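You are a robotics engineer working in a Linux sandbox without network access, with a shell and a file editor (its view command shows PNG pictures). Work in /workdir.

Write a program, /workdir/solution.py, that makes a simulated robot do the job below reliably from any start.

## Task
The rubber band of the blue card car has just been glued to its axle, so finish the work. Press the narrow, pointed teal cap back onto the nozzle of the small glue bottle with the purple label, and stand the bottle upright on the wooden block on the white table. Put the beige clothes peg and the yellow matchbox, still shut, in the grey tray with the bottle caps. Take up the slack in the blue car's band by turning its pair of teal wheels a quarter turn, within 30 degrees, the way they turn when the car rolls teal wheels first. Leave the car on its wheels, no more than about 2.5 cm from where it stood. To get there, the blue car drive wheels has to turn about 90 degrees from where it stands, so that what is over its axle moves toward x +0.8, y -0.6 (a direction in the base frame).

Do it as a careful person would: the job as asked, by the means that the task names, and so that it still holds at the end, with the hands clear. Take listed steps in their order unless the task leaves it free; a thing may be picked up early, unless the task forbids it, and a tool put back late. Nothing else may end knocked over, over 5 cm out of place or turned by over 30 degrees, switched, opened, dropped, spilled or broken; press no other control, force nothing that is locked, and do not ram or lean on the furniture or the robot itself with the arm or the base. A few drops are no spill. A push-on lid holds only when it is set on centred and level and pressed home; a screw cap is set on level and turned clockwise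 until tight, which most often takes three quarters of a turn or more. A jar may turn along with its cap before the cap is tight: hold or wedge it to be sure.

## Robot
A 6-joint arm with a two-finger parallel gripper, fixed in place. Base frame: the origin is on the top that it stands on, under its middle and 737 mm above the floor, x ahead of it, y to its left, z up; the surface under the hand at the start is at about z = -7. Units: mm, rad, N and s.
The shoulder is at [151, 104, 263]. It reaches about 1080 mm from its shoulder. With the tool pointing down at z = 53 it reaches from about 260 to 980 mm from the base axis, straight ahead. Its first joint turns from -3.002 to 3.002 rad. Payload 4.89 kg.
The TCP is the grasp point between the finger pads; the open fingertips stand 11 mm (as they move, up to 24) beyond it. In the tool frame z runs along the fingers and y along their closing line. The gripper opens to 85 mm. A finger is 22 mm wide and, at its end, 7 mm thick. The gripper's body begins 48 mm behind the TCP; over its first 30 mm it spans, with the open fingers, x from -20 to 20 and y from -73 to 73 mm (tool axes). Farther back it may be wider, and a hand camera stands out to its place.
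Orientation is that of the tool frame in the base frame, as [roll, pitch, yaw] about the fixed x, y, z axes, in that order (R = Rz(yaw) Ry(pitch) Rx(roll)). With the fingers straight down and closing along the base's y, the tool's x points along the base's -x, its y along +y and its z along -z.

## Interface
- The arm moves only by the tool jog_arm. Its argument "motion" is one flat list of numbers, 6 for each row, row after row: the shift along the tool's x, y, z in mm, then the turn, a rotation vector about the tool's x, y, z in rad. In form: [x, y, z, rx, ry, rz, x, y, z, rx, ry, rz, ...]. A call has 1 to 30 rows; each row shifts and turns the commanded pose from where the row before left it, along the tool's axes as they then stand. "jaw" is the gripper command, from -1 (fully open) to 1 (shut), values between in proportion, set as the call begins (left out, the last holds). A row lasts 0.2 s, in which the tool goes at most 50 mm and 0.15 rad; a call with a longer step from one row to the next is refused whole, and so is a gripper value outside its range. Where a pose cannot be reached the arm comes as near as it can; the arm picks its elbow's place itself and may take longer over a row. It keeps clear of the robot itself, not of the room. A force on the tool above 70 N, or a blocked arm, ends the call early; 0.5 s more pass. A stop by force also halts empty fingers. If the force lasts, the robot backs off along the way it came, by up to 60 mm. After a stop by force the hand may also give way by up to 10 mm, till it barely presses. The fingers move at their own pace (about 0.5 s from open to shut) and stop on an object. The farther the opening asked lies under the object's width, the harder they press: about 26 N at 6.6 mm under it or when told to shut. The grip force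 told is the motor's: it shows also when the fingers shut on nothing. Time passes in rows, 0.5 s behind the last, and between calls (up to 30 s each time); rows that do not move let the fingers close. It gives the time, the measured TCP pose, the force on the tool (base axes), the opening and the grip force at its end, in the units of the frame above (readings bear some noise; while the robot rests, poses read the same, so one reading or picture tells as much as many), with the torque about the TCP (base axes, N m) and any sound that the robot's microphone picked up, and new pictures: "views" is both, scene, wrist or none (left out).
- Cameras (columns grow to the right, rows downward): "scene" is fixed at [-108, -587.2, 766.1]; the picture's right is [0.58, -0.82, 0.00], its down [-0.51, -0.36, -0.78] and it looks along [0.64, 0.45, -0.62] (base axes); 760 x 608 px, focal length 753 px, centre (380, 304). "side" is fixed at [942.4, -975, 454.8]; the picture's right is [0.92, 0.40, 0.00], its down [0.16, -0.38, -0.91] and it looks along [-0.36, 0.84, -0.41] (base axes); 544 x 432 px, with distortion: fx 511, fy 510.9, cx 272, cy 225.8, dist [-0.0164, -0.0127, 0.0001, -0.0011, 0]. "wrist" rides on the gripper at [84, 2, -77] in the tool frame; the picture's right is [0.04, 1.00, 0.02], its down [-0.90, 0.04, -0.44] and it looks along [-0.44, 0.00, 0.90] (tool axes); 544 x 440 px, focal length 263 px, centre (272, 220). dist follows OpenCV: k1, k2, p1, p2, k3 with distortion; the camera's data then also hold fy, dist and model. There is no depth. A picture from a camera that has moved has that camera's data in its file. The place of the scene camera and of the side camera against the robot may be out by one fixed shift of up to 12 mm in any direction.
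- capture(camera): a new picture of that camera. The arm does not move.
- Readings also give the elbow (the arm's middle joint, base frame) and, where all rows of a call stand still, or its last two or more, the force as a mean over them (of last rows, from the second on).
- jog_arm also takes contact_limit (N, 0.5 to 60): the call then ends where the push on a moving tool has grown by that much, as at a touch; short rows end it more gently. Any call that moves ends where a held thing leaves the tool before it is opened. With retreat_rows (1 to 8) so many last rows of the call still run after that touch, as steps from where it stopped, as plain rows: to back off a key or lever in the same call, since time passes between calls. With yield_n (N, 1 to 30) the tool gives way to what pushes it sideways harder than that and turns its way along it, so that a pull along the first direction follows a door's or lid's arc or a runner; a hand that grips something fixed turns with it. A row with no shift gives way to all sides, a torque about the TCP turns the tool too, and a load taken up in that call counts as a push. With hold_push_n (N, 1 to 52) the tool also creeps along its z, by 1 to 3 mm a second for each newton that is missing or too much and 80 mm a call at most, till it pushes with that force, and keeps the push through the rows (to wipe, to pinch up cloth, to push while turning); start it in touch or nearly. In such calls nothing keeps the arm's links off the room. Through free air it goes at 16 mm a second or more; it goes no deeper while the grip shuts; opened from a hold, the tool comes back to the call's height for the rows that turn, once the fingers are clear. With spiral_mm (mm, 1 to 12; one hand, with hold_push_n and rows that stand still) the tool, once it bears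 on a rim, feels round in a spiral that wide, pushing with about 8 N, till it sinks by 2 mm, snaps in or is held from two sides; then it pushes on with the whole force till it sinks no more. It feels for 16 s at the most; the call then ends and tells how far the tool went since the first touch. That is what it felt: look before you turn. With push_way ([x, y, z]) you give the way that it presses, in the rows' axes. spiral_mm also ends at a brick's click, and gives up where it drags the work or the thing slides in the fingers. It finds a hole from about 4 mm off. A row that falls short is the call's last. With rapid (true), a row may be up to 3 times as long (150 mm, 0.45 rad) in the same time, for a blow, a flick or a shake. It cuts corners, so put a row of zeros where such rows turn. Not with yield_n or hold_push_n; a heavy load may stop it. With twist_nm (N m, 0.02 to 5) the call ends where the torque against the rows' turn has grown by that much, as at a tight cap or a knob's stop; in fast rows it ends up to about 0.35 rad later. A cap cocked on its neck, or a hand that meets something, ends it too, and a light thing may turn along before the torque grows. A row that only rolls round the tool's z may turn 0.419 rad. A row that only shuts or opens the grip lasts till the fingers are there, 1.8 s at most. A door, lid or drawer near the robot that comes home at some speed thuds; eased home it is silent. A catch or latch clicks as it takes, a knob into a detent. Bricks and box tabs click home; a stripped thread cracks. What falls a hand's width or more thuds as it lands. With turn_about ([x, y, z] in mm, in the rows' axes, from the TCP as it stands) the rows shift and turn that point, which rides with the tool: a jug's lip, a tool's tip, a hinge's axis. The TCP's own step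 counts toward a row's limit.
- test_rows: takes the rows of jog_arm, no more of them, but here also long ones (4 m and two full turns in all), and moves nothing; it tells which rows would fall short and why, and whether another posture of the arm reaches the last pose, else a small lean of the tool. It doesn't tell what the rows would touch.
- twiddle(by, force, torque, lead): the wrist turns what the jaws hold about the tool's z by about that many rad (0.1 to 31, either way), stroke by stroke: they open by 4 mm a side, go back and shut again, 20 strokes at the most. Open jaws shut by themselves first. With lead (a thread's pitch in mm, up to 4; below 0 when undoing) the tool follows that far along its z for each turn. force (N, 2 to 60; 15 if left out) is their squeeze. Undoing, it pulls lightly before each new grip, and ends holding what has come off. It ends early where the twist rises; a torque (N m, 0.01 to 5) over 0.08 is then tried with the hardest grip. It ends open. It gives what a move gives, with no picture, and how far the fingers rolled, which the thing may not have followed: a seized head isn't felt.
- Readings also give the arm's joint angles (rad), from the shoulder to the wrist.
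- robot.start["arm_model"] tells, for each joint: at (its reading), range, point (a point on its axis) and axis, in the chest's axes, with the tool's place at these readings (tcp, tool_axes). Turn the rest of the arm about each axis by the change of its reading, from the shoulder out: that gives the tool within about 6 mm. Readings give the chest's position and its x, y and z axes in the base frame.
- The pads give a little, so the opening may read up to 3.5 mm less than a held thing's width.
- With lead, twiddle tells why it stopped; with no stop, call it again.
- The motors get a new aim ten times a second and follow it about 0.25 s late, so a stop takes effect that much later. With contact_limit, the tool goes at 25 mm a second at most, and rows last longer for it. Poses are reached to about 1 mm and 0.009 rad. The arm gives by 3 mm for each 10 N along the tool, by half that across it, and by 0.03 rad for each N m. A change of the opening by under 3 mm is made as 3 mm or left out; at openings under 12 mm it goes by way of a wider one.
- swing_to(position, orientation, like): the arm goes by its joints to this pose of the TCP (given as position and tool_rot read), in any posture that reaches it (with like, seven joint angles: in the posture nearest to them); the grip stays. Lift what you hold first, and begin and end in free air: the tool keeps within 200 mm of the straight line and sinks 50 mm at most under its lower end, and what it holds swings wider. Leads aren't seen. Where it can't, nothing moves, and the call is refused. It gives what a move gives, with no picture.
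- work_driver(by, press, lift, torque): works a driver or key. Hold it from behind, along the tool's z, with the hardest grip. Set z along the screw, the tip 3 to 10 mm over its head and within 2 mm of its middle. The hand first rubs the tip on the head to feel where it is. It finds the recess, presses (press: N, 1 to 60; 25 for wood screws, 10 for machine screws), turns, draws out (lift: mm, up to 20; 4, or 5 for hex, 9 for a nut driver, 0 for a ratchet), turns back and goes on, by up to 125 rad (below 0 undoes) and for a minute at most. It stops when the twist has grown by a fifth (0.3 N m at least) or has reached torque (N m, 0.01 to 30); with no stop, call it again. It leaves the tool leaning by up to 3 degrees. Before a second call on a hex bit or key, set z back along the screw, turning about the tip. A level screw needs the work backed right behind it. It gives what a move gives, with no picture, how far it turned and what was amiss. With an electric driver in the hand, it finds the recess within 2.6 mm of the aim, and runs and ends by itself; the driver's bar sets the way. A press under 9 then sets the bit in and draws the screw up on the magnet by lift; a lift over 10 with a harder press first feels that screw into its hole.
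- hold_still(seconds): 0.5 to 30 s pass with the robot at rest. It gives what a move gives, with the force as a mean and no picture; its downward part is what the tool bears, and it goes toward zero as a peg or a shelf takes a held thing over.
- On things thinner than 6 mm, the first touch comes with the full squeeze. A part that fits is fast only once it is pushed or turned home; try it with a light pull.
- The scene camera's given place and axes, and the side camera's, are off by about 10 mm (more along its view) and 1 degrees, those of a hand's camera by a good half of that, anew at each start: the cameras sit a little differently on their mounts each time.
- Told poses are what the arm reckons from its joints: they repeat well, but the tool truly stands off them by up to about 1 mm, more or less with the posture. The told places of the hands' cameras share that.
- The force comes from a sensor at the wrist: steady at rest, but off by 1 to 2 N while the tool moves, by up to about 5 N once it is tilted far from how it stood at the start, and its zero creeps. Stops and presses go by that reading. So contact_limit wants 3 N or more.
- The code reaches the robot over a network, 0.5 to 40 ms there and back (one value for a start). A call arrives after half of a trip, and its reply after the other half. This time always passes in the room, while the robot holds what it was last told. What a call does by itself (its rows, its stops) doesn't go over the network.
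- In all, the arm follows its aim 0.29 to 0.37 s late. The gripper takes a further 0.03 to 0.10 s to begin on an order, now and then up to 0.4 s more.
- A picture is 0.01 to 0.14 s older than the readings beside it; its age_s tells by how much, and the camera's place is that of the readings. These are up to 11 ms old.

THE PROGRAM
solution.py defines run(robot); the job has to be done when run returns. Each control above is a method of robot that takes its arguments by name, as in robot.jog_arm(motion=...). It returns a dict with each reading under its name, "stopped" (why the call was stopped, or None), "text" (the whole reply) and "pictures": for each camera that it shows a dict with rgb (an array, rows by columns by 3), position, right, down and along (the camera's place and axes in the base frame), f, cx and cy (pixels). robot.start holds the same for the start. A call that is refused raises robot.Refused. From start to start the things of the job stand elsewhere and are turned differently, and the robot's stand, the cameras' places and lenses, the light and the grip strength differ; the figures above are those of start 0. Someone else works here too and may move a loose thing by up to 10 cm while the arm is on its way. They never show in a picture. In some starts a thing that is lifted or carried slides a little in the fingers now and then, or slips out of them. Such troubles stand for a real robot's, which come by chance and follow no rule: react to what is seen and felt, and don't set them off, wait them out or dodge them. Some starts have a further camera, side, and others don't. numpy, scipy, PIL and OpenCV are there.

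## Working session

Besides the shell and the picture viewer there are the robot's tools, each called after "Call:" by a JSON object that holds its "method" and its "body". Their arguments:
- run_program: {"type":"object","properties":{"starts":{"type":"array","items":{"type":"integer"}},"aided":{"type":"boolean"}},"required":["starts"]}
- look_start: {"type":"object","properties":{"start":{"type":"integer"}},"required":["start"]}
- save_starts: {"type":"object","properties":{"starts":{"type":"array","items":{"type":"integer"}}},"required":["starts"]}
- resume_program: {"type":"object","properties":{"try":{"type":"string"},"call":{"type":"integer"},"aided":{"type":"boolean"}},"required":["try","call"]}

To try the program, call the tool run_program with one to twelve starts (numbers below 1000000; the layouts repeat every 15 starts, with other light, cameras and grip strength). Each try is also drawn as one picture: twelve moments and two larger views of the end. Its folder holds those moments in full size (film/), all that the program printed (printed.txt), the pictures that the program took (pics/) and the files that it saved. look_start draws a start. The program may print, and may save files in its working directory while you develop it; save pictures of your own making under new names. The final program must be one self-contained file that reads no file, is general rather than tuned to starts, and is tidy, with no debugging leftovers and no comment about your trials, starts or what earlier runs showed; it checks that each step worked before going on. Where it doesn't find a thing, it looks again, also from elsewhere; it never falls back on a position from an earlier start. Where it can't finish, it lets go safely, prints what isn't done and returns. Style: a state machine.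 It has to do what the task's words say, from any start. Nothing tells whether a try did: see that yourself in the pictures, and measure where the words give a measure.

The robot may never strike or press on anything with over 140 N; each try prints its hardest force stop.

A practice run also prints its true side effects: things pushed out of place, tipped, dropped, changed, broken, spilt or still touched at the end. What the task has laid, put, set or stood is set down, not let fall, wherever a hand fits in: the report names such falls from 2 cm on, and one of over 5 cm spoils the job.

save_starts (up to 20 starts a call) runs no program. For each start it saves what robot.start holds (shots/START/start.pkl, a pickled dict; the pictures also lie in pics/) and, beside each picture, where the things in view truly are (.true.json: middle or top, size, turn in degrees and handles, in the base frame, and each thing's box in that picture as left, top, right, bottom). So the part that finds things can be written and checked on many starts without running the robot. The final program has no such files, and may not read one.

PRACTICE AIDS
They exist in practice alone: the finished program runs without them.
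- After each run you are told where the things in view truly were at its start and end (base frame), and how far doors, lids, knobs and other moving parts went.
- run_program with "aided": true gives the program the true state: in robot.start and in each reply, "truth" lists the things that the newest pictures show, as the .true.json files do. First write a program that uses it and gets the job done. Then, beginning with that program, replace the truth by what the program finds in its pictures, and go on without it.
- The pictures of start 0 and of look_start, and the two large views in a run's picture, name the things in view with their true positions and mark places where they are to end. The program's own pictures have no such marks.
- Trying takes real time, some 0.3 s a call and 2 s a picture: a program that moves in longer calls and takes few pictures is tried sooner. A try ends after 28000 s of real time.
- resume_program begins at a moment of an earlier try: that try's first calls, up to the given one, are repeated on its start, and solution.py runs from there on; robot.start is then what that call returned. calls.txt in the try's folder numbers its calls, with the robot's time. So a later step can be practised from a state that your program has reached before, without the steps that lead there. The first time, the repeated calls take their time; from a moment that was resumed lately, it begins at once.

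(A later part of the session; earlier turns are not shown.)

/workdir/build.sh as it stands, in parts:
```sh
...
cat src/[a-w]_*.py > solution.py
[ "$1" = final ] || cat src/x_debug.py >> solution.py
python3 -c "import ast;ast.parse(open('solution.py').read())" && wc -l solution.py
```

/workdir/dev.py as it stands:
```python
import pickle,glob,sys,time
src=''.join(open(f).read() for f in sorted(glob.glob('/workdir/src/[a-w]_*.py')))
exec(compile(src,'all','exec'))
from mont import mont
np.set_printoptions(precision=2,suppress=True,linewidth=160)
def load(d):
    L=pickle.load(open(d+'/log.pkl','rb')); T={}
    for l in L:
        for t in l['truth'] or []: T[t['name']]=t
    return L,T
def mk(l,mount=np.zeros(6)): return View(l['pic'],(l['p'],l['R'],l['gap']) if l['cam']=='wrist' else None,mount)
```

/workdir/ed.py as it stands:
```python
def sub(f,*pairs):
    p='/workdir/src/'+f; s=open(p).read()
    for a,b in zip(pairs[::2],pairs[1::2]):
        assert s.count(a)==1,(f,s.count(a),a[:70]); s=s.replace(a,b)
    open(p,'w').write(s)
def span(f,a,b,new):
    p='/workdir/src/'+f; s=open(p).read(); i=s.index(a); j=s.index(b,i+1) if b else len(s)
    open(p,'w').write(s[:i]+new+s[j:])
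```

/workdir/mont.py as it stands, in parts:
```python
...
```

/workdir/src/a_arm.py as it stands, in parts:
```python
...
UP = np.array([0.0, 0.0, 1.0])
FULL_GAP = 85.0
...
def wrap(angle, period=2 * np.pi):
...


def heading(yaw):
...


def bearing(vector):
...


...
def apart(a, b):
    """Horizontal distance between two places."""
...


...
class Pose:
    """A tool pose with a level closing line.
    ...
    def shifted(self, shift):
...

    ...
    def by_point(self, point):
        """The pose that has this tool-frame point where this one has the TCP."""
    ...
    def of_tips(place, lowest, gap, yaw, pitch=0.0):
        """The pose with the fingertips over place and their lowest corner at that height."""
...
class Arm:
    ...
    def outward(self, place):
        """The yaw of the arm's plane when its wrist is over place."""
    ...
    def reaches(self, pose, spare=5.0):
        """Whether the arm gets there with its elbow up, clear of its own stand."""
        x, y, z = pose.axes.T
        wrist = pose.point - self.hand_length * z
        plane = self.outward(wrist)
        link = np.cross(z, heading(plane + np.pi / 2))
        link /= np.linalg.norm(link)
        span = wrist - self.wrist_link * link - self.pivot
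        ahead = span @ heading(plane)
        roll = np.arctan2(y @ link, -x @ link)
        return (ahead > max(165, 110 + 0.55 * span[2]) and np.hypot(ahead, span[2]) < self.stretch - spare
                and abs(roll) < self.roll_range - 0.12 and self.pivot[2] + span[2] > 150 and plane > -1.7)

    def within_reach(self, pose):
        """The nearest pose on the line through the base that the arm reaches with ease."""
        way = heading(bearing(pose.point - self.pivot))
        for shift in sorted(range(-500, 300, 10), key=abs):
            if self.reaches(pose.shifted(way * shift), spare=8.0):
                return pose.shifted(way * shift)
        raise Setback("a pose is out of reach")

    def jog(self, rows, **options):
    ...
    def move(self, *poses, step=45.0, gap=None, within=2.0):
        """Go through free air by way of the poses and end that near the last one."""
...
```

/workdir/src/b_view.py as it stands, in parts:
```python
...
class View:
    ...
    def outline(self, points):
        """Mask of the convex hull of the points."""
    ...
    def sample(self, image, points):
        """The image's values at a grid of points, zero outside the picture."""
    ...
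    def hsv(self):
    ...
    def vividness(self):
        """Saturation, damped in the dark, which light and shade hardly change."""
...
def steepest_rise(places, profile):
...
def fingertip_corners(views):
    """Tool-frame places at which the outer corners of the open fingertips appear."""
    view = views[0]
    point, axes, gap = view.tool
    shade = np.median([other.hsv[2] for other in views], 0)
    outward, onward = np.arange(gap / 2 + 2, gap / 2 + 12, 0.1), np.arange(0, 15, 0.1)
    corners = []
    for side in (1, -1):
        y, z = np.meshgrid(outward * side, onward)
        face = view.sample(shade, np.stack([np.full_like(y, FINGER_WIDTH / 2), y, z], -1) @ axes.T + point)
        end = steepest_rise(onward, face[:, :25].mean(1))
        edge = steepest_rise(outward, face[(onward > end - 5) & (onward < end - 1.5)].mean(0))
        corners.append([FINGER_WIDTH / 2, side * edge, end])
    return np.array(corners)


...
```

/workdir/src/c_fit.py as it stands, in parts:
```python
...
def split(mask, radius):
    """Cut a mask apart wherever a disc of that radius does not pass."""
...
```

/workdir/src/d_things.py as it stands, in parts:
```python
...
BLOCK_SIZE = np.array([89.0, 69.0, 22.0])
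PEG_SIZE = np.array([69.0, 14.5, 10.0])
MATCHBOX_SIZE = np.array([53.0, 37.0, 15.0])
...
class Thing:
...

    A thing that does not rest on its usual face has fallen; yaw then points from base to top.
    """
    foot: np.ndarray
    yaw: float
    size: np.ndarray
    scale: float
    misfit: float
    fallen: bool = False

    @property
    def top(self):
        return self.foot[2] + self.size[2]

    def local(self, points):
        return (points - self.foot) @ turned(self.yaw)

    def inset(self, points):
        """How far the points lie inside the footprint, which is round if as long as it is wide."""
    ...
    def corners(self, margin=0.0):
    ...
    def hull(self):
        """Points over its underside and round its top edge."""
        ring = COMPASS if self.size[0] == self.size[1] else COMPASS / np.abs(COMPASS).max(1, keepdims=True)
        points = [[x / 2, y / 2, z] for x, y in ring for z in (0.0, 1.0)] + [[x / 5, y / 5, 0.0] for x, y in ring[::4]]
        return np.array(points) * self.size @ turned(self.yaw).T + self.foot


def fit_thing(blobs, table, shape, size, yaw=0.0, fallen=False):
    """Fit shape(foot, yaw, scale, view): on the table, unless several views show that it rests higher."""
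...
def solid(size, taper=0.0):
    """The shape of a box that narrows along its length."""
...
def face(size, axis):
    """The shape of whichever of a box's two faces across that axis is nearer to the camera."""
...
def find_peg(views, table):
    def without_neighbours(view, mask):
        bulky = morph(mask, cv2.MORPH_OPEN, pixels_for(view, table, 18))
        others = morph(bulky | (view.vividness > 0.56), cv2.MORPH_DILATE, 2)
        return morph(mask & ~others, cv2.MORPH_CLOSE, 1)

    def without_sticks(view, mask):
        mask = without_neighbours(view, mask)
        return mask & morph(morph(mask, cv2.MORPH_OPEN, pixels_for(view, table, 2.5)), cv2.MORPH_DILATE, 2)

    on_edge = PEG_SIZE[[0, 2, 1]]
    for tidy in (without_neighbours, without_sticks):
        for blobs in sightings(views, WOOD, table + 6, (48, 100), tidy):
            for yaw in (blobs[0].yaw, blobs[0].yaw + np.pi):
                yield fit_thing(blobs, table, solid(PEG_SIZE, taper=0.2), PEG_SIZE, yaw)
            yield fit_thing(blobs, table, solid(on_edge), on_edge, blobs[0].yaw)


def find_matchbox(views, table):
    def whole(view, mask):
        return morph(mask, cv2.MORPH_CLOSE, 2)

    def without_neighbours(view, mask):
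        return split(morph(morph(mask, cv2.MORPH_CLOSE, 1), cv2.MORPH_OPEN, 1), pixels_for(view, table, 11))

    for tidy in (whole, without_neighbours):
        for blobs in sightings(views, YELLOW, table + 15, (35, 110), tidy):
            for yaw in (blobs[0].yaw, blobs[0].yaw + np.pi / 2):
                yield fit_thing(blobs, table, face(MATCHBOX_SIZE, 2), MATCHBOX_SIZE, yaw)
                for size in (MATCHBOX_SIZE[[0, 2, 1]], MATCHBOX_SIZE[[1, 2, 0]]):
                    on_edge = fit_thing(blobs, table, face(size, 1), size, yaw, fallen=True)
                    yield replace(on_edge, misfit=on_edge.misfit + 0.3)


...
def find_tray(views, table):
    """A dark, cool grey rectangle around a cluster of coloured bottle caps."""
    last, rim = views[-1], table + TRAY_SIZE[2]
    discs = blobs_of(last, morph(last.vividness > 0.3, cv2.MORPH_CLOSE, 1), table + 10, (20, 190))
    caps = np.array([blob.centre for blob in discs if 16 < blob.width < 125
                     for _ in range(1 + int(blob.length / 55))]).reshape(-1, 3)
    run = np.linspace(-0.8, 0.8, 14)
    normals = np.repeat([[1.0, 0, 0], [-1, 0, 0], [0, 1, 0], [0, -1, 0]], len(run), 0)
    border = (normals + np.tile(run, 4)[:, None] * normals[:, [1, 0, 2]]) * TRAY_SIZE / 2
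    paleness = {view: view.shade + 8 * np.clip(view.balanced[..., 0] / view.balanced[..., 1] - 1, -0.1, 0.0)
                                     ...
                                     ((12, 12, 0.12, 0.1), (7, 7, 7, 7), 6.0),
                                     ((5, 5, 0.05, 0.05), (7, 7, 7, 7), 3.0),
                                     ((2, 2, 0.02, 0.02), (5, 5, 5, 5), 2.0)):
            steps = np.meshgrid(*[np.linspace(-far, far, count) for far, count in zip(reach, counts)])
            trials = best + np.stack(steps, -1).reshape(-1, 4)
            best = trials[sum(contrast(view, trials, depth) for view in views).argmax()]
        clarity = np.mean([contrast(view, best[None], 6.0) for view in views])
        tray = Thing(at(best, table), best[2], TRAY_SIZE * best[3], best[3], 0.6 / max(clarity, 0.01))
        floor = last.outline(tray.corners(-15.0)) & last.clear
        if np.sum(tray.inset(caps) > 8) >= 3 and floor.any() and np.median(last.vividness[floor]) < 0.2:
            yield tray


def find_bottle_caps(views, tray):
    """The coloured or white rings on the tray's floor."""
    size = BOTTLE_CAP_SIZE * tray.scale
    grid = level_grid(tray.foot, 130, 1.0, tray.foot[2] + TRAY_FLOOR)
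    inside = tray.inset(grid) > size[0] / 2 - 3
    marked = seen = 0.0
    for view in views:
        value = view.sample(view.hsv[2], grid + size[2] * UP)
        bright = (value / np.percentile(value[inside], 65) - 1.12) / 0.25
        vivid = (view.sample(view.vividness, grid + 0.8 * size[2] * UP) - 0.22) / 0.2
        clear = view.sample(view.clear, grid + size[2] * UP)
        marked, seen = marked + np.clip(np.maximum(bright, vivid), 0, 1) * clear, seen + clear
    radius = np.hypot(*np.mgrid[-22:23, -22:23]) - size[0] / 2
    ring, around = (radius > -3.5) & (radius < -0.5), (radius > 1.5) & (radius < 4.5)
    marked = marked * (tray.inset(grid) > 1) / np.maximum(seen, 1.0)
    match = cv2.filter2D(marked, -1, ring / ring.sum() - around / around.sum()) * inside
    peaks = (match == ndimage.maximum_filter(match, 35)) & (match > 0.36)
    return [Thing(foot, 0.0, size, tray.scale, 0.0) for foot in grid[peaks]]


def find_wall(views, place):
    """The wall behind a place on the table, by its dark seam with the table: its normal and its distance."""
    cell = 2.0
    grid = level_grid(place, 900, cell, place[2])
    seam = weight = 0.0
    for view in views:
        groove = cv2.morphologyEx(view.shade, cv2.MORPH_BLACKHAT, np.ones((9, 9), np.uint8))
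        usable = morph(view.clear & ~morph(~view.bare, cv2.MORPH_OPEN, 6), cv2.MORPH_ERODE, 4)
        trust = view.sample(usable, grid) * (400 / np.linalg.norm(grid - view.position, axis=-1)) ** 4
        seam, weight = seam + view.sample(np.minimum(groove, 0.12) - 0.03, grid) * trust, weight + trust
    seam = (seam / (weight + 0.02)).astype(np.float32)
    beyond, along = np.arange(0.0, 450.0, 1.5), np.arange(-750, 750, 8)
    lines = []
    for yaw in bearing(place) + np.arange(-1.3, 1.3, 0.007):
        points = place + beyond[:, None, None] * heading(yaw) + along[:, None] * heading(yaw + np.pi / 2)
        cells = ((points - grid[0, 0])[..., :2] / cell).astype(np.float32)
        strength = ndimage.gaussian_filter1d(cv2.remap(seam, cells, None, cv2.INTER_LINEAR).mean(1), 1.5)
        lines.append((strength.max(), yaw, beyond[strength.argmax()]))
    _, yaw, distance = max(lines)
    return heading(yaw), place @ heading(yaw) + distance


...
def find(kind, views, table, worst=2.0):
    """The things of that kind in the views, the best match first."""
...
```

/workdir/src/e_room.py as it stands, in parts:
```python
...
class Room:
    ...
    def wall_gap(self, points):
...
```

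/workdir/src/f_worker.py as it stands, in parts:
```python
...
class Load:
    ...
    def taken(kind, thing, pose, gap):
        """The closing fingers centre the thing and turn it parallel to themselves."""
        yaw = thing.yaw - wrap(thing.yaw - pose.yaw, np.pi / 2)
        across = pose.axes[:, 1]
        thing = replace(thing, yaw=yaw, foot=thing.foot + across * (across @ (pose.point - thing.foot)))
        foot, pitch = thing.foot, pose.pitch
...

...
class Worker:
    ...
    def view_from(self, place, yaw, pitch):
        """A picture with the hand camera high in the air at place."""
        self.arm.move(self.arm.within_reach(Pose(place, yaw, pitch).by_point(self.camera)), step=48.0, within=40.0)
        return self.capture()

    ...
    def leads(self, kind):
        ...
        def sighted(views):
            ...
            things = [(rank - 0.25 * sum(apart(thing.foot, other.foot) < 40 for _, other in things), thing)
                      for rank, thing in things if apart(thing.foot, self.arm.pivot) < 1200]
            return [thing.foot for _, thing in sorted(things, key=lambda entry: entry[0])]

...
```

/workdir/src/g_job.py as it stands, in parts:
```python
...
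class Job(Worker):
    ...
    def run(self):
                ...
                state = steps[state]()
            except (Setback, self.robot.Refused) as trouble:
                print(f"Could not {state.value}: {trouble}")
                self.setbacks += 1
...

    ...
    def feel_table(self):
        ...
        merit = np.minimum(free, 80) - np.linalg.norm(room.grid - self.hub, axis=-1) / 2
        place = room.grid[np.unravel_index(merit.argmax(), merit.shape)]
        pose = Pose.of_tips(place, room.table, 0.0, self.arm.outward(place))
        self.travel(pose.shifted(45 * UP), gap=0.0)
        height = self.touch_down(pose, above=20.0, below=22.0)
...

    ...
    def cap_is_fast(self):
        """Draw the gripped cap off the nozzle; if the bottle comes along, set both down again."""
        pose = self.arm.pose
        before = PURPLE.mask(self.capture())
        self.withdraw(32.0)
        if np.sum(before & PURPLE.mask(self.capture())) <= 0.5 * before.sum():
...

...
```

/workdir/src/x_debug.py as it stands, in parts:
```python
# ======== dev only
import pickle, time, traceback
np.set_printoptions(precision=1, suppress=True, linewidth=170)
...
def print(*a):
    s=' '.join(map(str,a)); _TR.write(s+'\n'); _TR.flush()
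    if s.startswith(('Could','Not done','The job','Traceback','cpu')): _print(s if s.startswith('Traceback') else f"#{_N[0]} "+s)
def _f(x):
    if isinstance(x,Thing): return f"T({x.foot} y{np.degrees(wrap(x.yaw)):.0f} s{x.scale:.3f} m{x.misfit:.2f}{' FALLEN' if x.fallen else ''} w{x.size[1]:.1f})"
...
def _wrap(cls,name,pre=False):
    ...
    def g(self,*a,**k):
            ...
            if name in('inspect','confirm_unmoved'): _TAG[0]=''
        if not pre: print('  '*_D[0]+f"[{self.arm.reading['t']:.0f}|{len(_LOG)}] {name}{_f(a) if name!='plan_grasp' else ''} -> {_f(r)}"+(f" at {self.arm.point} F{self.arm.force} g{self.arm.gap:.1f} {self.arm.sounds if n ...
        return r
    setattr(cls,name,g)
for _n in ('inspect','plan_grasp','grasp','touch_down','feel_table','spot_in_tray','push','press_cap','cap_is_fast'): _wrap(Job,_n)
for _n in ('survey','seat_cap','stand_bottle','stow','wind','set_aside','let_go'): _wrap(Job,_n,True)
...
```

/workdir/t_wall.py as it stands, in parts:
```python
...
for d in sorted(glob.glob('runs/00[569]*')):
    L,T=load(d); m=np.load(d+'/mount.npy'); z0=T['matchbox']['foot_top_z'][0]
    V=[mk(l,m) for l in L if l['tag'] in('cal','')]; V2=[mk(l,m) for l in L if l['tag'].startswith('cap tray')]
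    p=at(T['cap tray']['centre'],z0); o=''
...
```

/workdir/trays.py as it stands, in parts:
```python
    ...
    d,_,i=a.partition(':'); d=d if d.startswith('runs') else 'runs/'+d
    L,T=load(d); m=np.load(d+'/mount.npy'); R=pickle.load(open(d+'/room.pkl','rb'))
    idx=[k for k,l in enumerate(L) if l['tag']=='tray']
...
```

View /workdir/v/t.png

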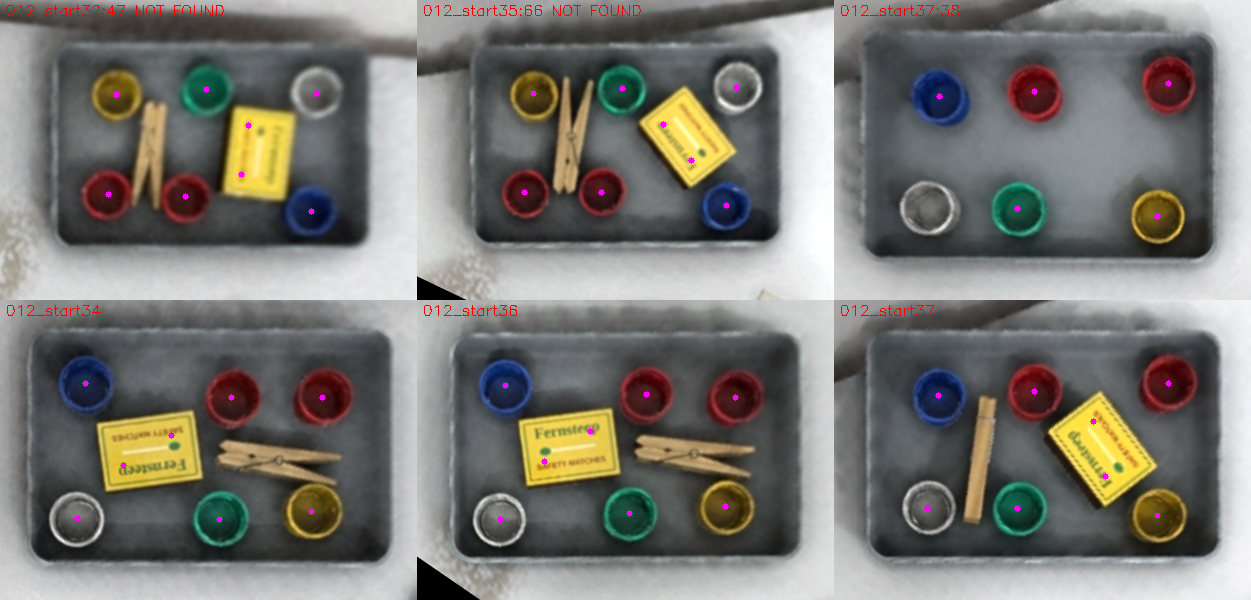

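```bash
cd /workdir && python3 - <<'E'
from ed import *
sub('d_things.py','''        value = view.sample(view.hsv[2], grid + size[2] * UP)
        bright = (value / np.percentile(value[inside], 65) - 1.12) / 0.25
''','''        shade = view.sample(view.shade, grid + size[2] * UP)
        bright = (cv2.morphologyEx(shade, cv2.MORPH_TOPHAT, np.ones((9, 9), np.uint8)) - 0.12) / 0.25
''','''        floor = last.outline(tray.corners(-15.0)) & last.clear
        if np.sum(tray.inset(caps) > 8) >= 3 and floor.any() and np.median(last.vividness[floor]) < 0.2:
''','''        floor = last.outline(tray.corners(-8.0)) & last.clear
        if np.sum(tray.inset(caps) > 8) >= 3 and floor.any() and np.mean(last.vividness[floor] < 0.2) > 0.35:
''','PEG_SIZE = np.array([69.0, 14.5, 10.0])','PEG_SIZE, PEG_TAPER = np.array([67.5, 15.2, 10.0]), 0.27',
'''                yield fit_thing(blobs, table, solid(PEG_SIZE, taper=0.2), PEG_SIZE, yaw)
''','''                yield replace(fit_thing(blobs, table, solid(PEG_SIZE, PEG_TAPER), PEG_SIZE, yaw), taper=PEG_TAPER)
''','''    fallen: bool = False
''','''    fallen: bool = False
    taper: float = 0.0
''','''        points = [[x / 2, y / 2, z] for x, y in ring for z in (0.0, 1.0)] + [[x / 5, y / 5, 0.0] for x, y in ring[::4]]
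''','''        points = [[x / 2, y / 2 * (1 - self.taper * x), z] for x, y in ring for z in (0.0, 1.0)]
        points += [[x / 5, y / 5, 0.0] for x, y in ring[::4]]
''')
E
cat > t_caps.py <<'E'
from dev import *
import dev
s=src[src.index('def find_bottle_caps'):src.index('def find_wall')].replace('match > 0.36','match > 0.1').replace('tray.scale, 0.0) for foot in grid[peaks]','tray.scale, m) for foot,m in zip(grid[peaks],match[peaks])')
exec(s)
for d in sorted(sum([glob.glob('runs/'+a) for a in sys.argv[1:]],[])):
    L,T=load(d); m=np.load(d+'/mount.npy')
    if 'cap tray' not in T: continue
    z0=T['cap tray']['foot_top_z'][0]
    idx=[i for i,l in enumerate(L) if l['tag']=='tray' or l['tag'].startswith('cap tray')]
    out=[]
    for a,b in list(zip(idx[::2],idx[1::2]))[:7:2]:
        TT=L[a]['truth']+L[b]['truth']; TC=[x for x in TT if x['name']=='bottle cap']
        V=[mk(L[a],m),mk(L[b],m)]; F=find('tray',V,z0)
        if not F: out.append('NF%d'%b); continue
        C=find_bottle_caps(V,F[0])
        C=[c for c in C if all(apart(c.foot,x['centre'])>25 for x in TT if x['name']=='matchbox')]
        tp=[c.misfit for c in C if min(apart(c.foot,x['centre']) for x in TC)<4]; fp=[c.misfit for c in C if min(apart(c.foot,x['centre']) for x in TC)>=4]
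        out.append('%d %.2f/%.2f'%(len(tp),min(tp),max(fp+[0])))
    print(d[5:],' | '.join(out))
E
python3 t_caps.py '00[56]*' '01[12]*'; python3 trays.py 012_start32:47 012_start35:66
```

```text
005_start0 6 0.74/0.11
005_start1 6 0.70/0.12
005_start10 6 0.68/0.00
005_start14 6 0.65/0.11
005_start3 6 0.75/0.00
005_start7 6 0.79/0.00
006_start17 6 0.65/0.12
006_start19 6 0.74/0.00
006_start20 6 0.67/0.00
006_start21 6 0.75/0.11
006_start23 6 0.71/0.12
006_start24 6 0.75/0.00
006_start26 6 0.75/0.12
006_start27 6 0.77/0.12
006_start28 6 0.77/0.00
011_start0 6 0.79/0.11 | 6 0.84/0.12 | 6 0.83/0.32 | 6 0.74/0.33
011_start1 6 0.73/0.00
011_start3 6 0.85/0.00 | 6 0.87/0.00 | 6 0.82/0.22 | 6 0.72/0.23
012_start31 
012_start32 6 0.59/0.00 | 6 0.67/0.11 | 6 0.63/0.12 | NF51
012_start34 6 0.86/0.00 | 6 0.86/0.00 | 6 0.78/0.21 | 6 0.76/0.25
012_start35 6 0.76/0.00 | 6 0.81/0.00 | 6 0.68/0.00 | 6 0.66/0.00
012_start36 6 0.89/0.00 | 6 0.82/0.10 | 6 0.79/0.26
012_start37 6 0.84/0.00 | 6 0.84/0.11 | 6 0.82/0.00 | 6 0.85/0.10
```

```bash
cd /workdir && python3 - <<'E'
from ed import *
sub('d_things.py','match > 0.36','match > 0.44')
sub('b_view.py','''        end = steepest_rise(onward, face[:, :25].mean(1))
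''','''        end = max(steepest_rise(onward, face[:, :25].mean(1)), 2.0)
''')
sub('a_arm.py','''        way = heading(bearing(pose.point - self.pivot))
        for shift in sorted(range(-500, 300, 10), key=abs):
            if self.reaches(pose.shifted(way * shift), spare=8.0):
                return pose.shifted(way * shift)
''','''        way = heading(bearing(pose.point - self.pivot))
        for turn, shift in product((0.0, 0.15, -0.15, 0.4, -0.4), sorted(range(-500, 400, 10), key=abs)):
            other = Pose(pose.point + way * shift, pose.yaw + turn, pose.pitch)
            if self.reaches(other, spare=8.0):
                return other
''','and plane > -1.7)','and -1.7 < plane < 2.3)')
sub('f_worker.py','''.by_point(self.camera)), step=48.0, within=40.0)''','''.by_point(self.camera)), gap=FULL_GAP, within=40.0)''',
'''if apart(thing.foot, self.arm.pivot) < 1200]''','''
                      if 250 < apart(thing.foot, self.arm.pivot) < 1200 and self.room.wall_gap(thing.foot[None]) > -40]''',
'''for rank, thing in things 
''','''for rank, thing in things
''',
'''        yaw = thing.yaw - wrap(thing.yaw - pose.yaw, np.pi / 2)
''','''        yaw = thing.yaw - wrap(thing.yaw - pose.yaw, np.pi / 2 if kind == "matchbox" else np.pi)
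''','''        pose = self.arm.pose
        self.arm.move(pose.shifted(rise / 2 * UP), self.arm.within_reach(pose.shifted(rise * UP)), step=12.0)
''','''        halfway, goal = [self.arm.pose.shifted(part * rise * UP) for part in (0.5, 1.0)]
        straight = [halfway] if self.arm.reaches(halfway, spare=0.0) else []
        self.arm.move(*straight, self.arm.within_reach(goal), step=12.0)
''')
sub('g_job.py','''        place = room.grid[np.unravel_index(merit.argmax(), merit.shape)]
        pose = Pose.of_tips(place, room.table, 0.0, self.arm.outward(place))
''','''        places = room.grid.reshape(-1, 3)[np.argsort(-merit, axis=None)]
        poses = (Pose.of_tips(place, room.table, 0.0, self.arm.outward(place)) for place in places)
        pose = next(pose for pose in poses if self.arm.reaches(pose))
''','''            except (Setback, self.robot.Refused) as trouble:
                print(f"Could not {state''','''            except Exception as trouble:
                print(f"Could not {state''')
sub('x_debug.py',"    s=' '.join(map(str,a)); _TR","""    s=' '.join(map(str,a))
    if s.startswith('Could') and not isinstance(sys.exc_info()[1],Setback): s+=traceback.format_exc()[-700:]
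    _TR""","import pickle,","import sys, pickle,","'cap_is_fast')","'cap_is_fast','confirm_unmoved')","        if not pre: print","        if not pre and name!='confirm_unmoved': print",
"""_print(s if s.startswith('Traceback') else f"#{_N[0]} "+s)""","""_print(s if 'File' in s else f"#{_N[0]} "+s.replace('a move was stopped: stopped in','').split(';')[0])""")
E
./build.sh
```

```text
1676 solution.py
```

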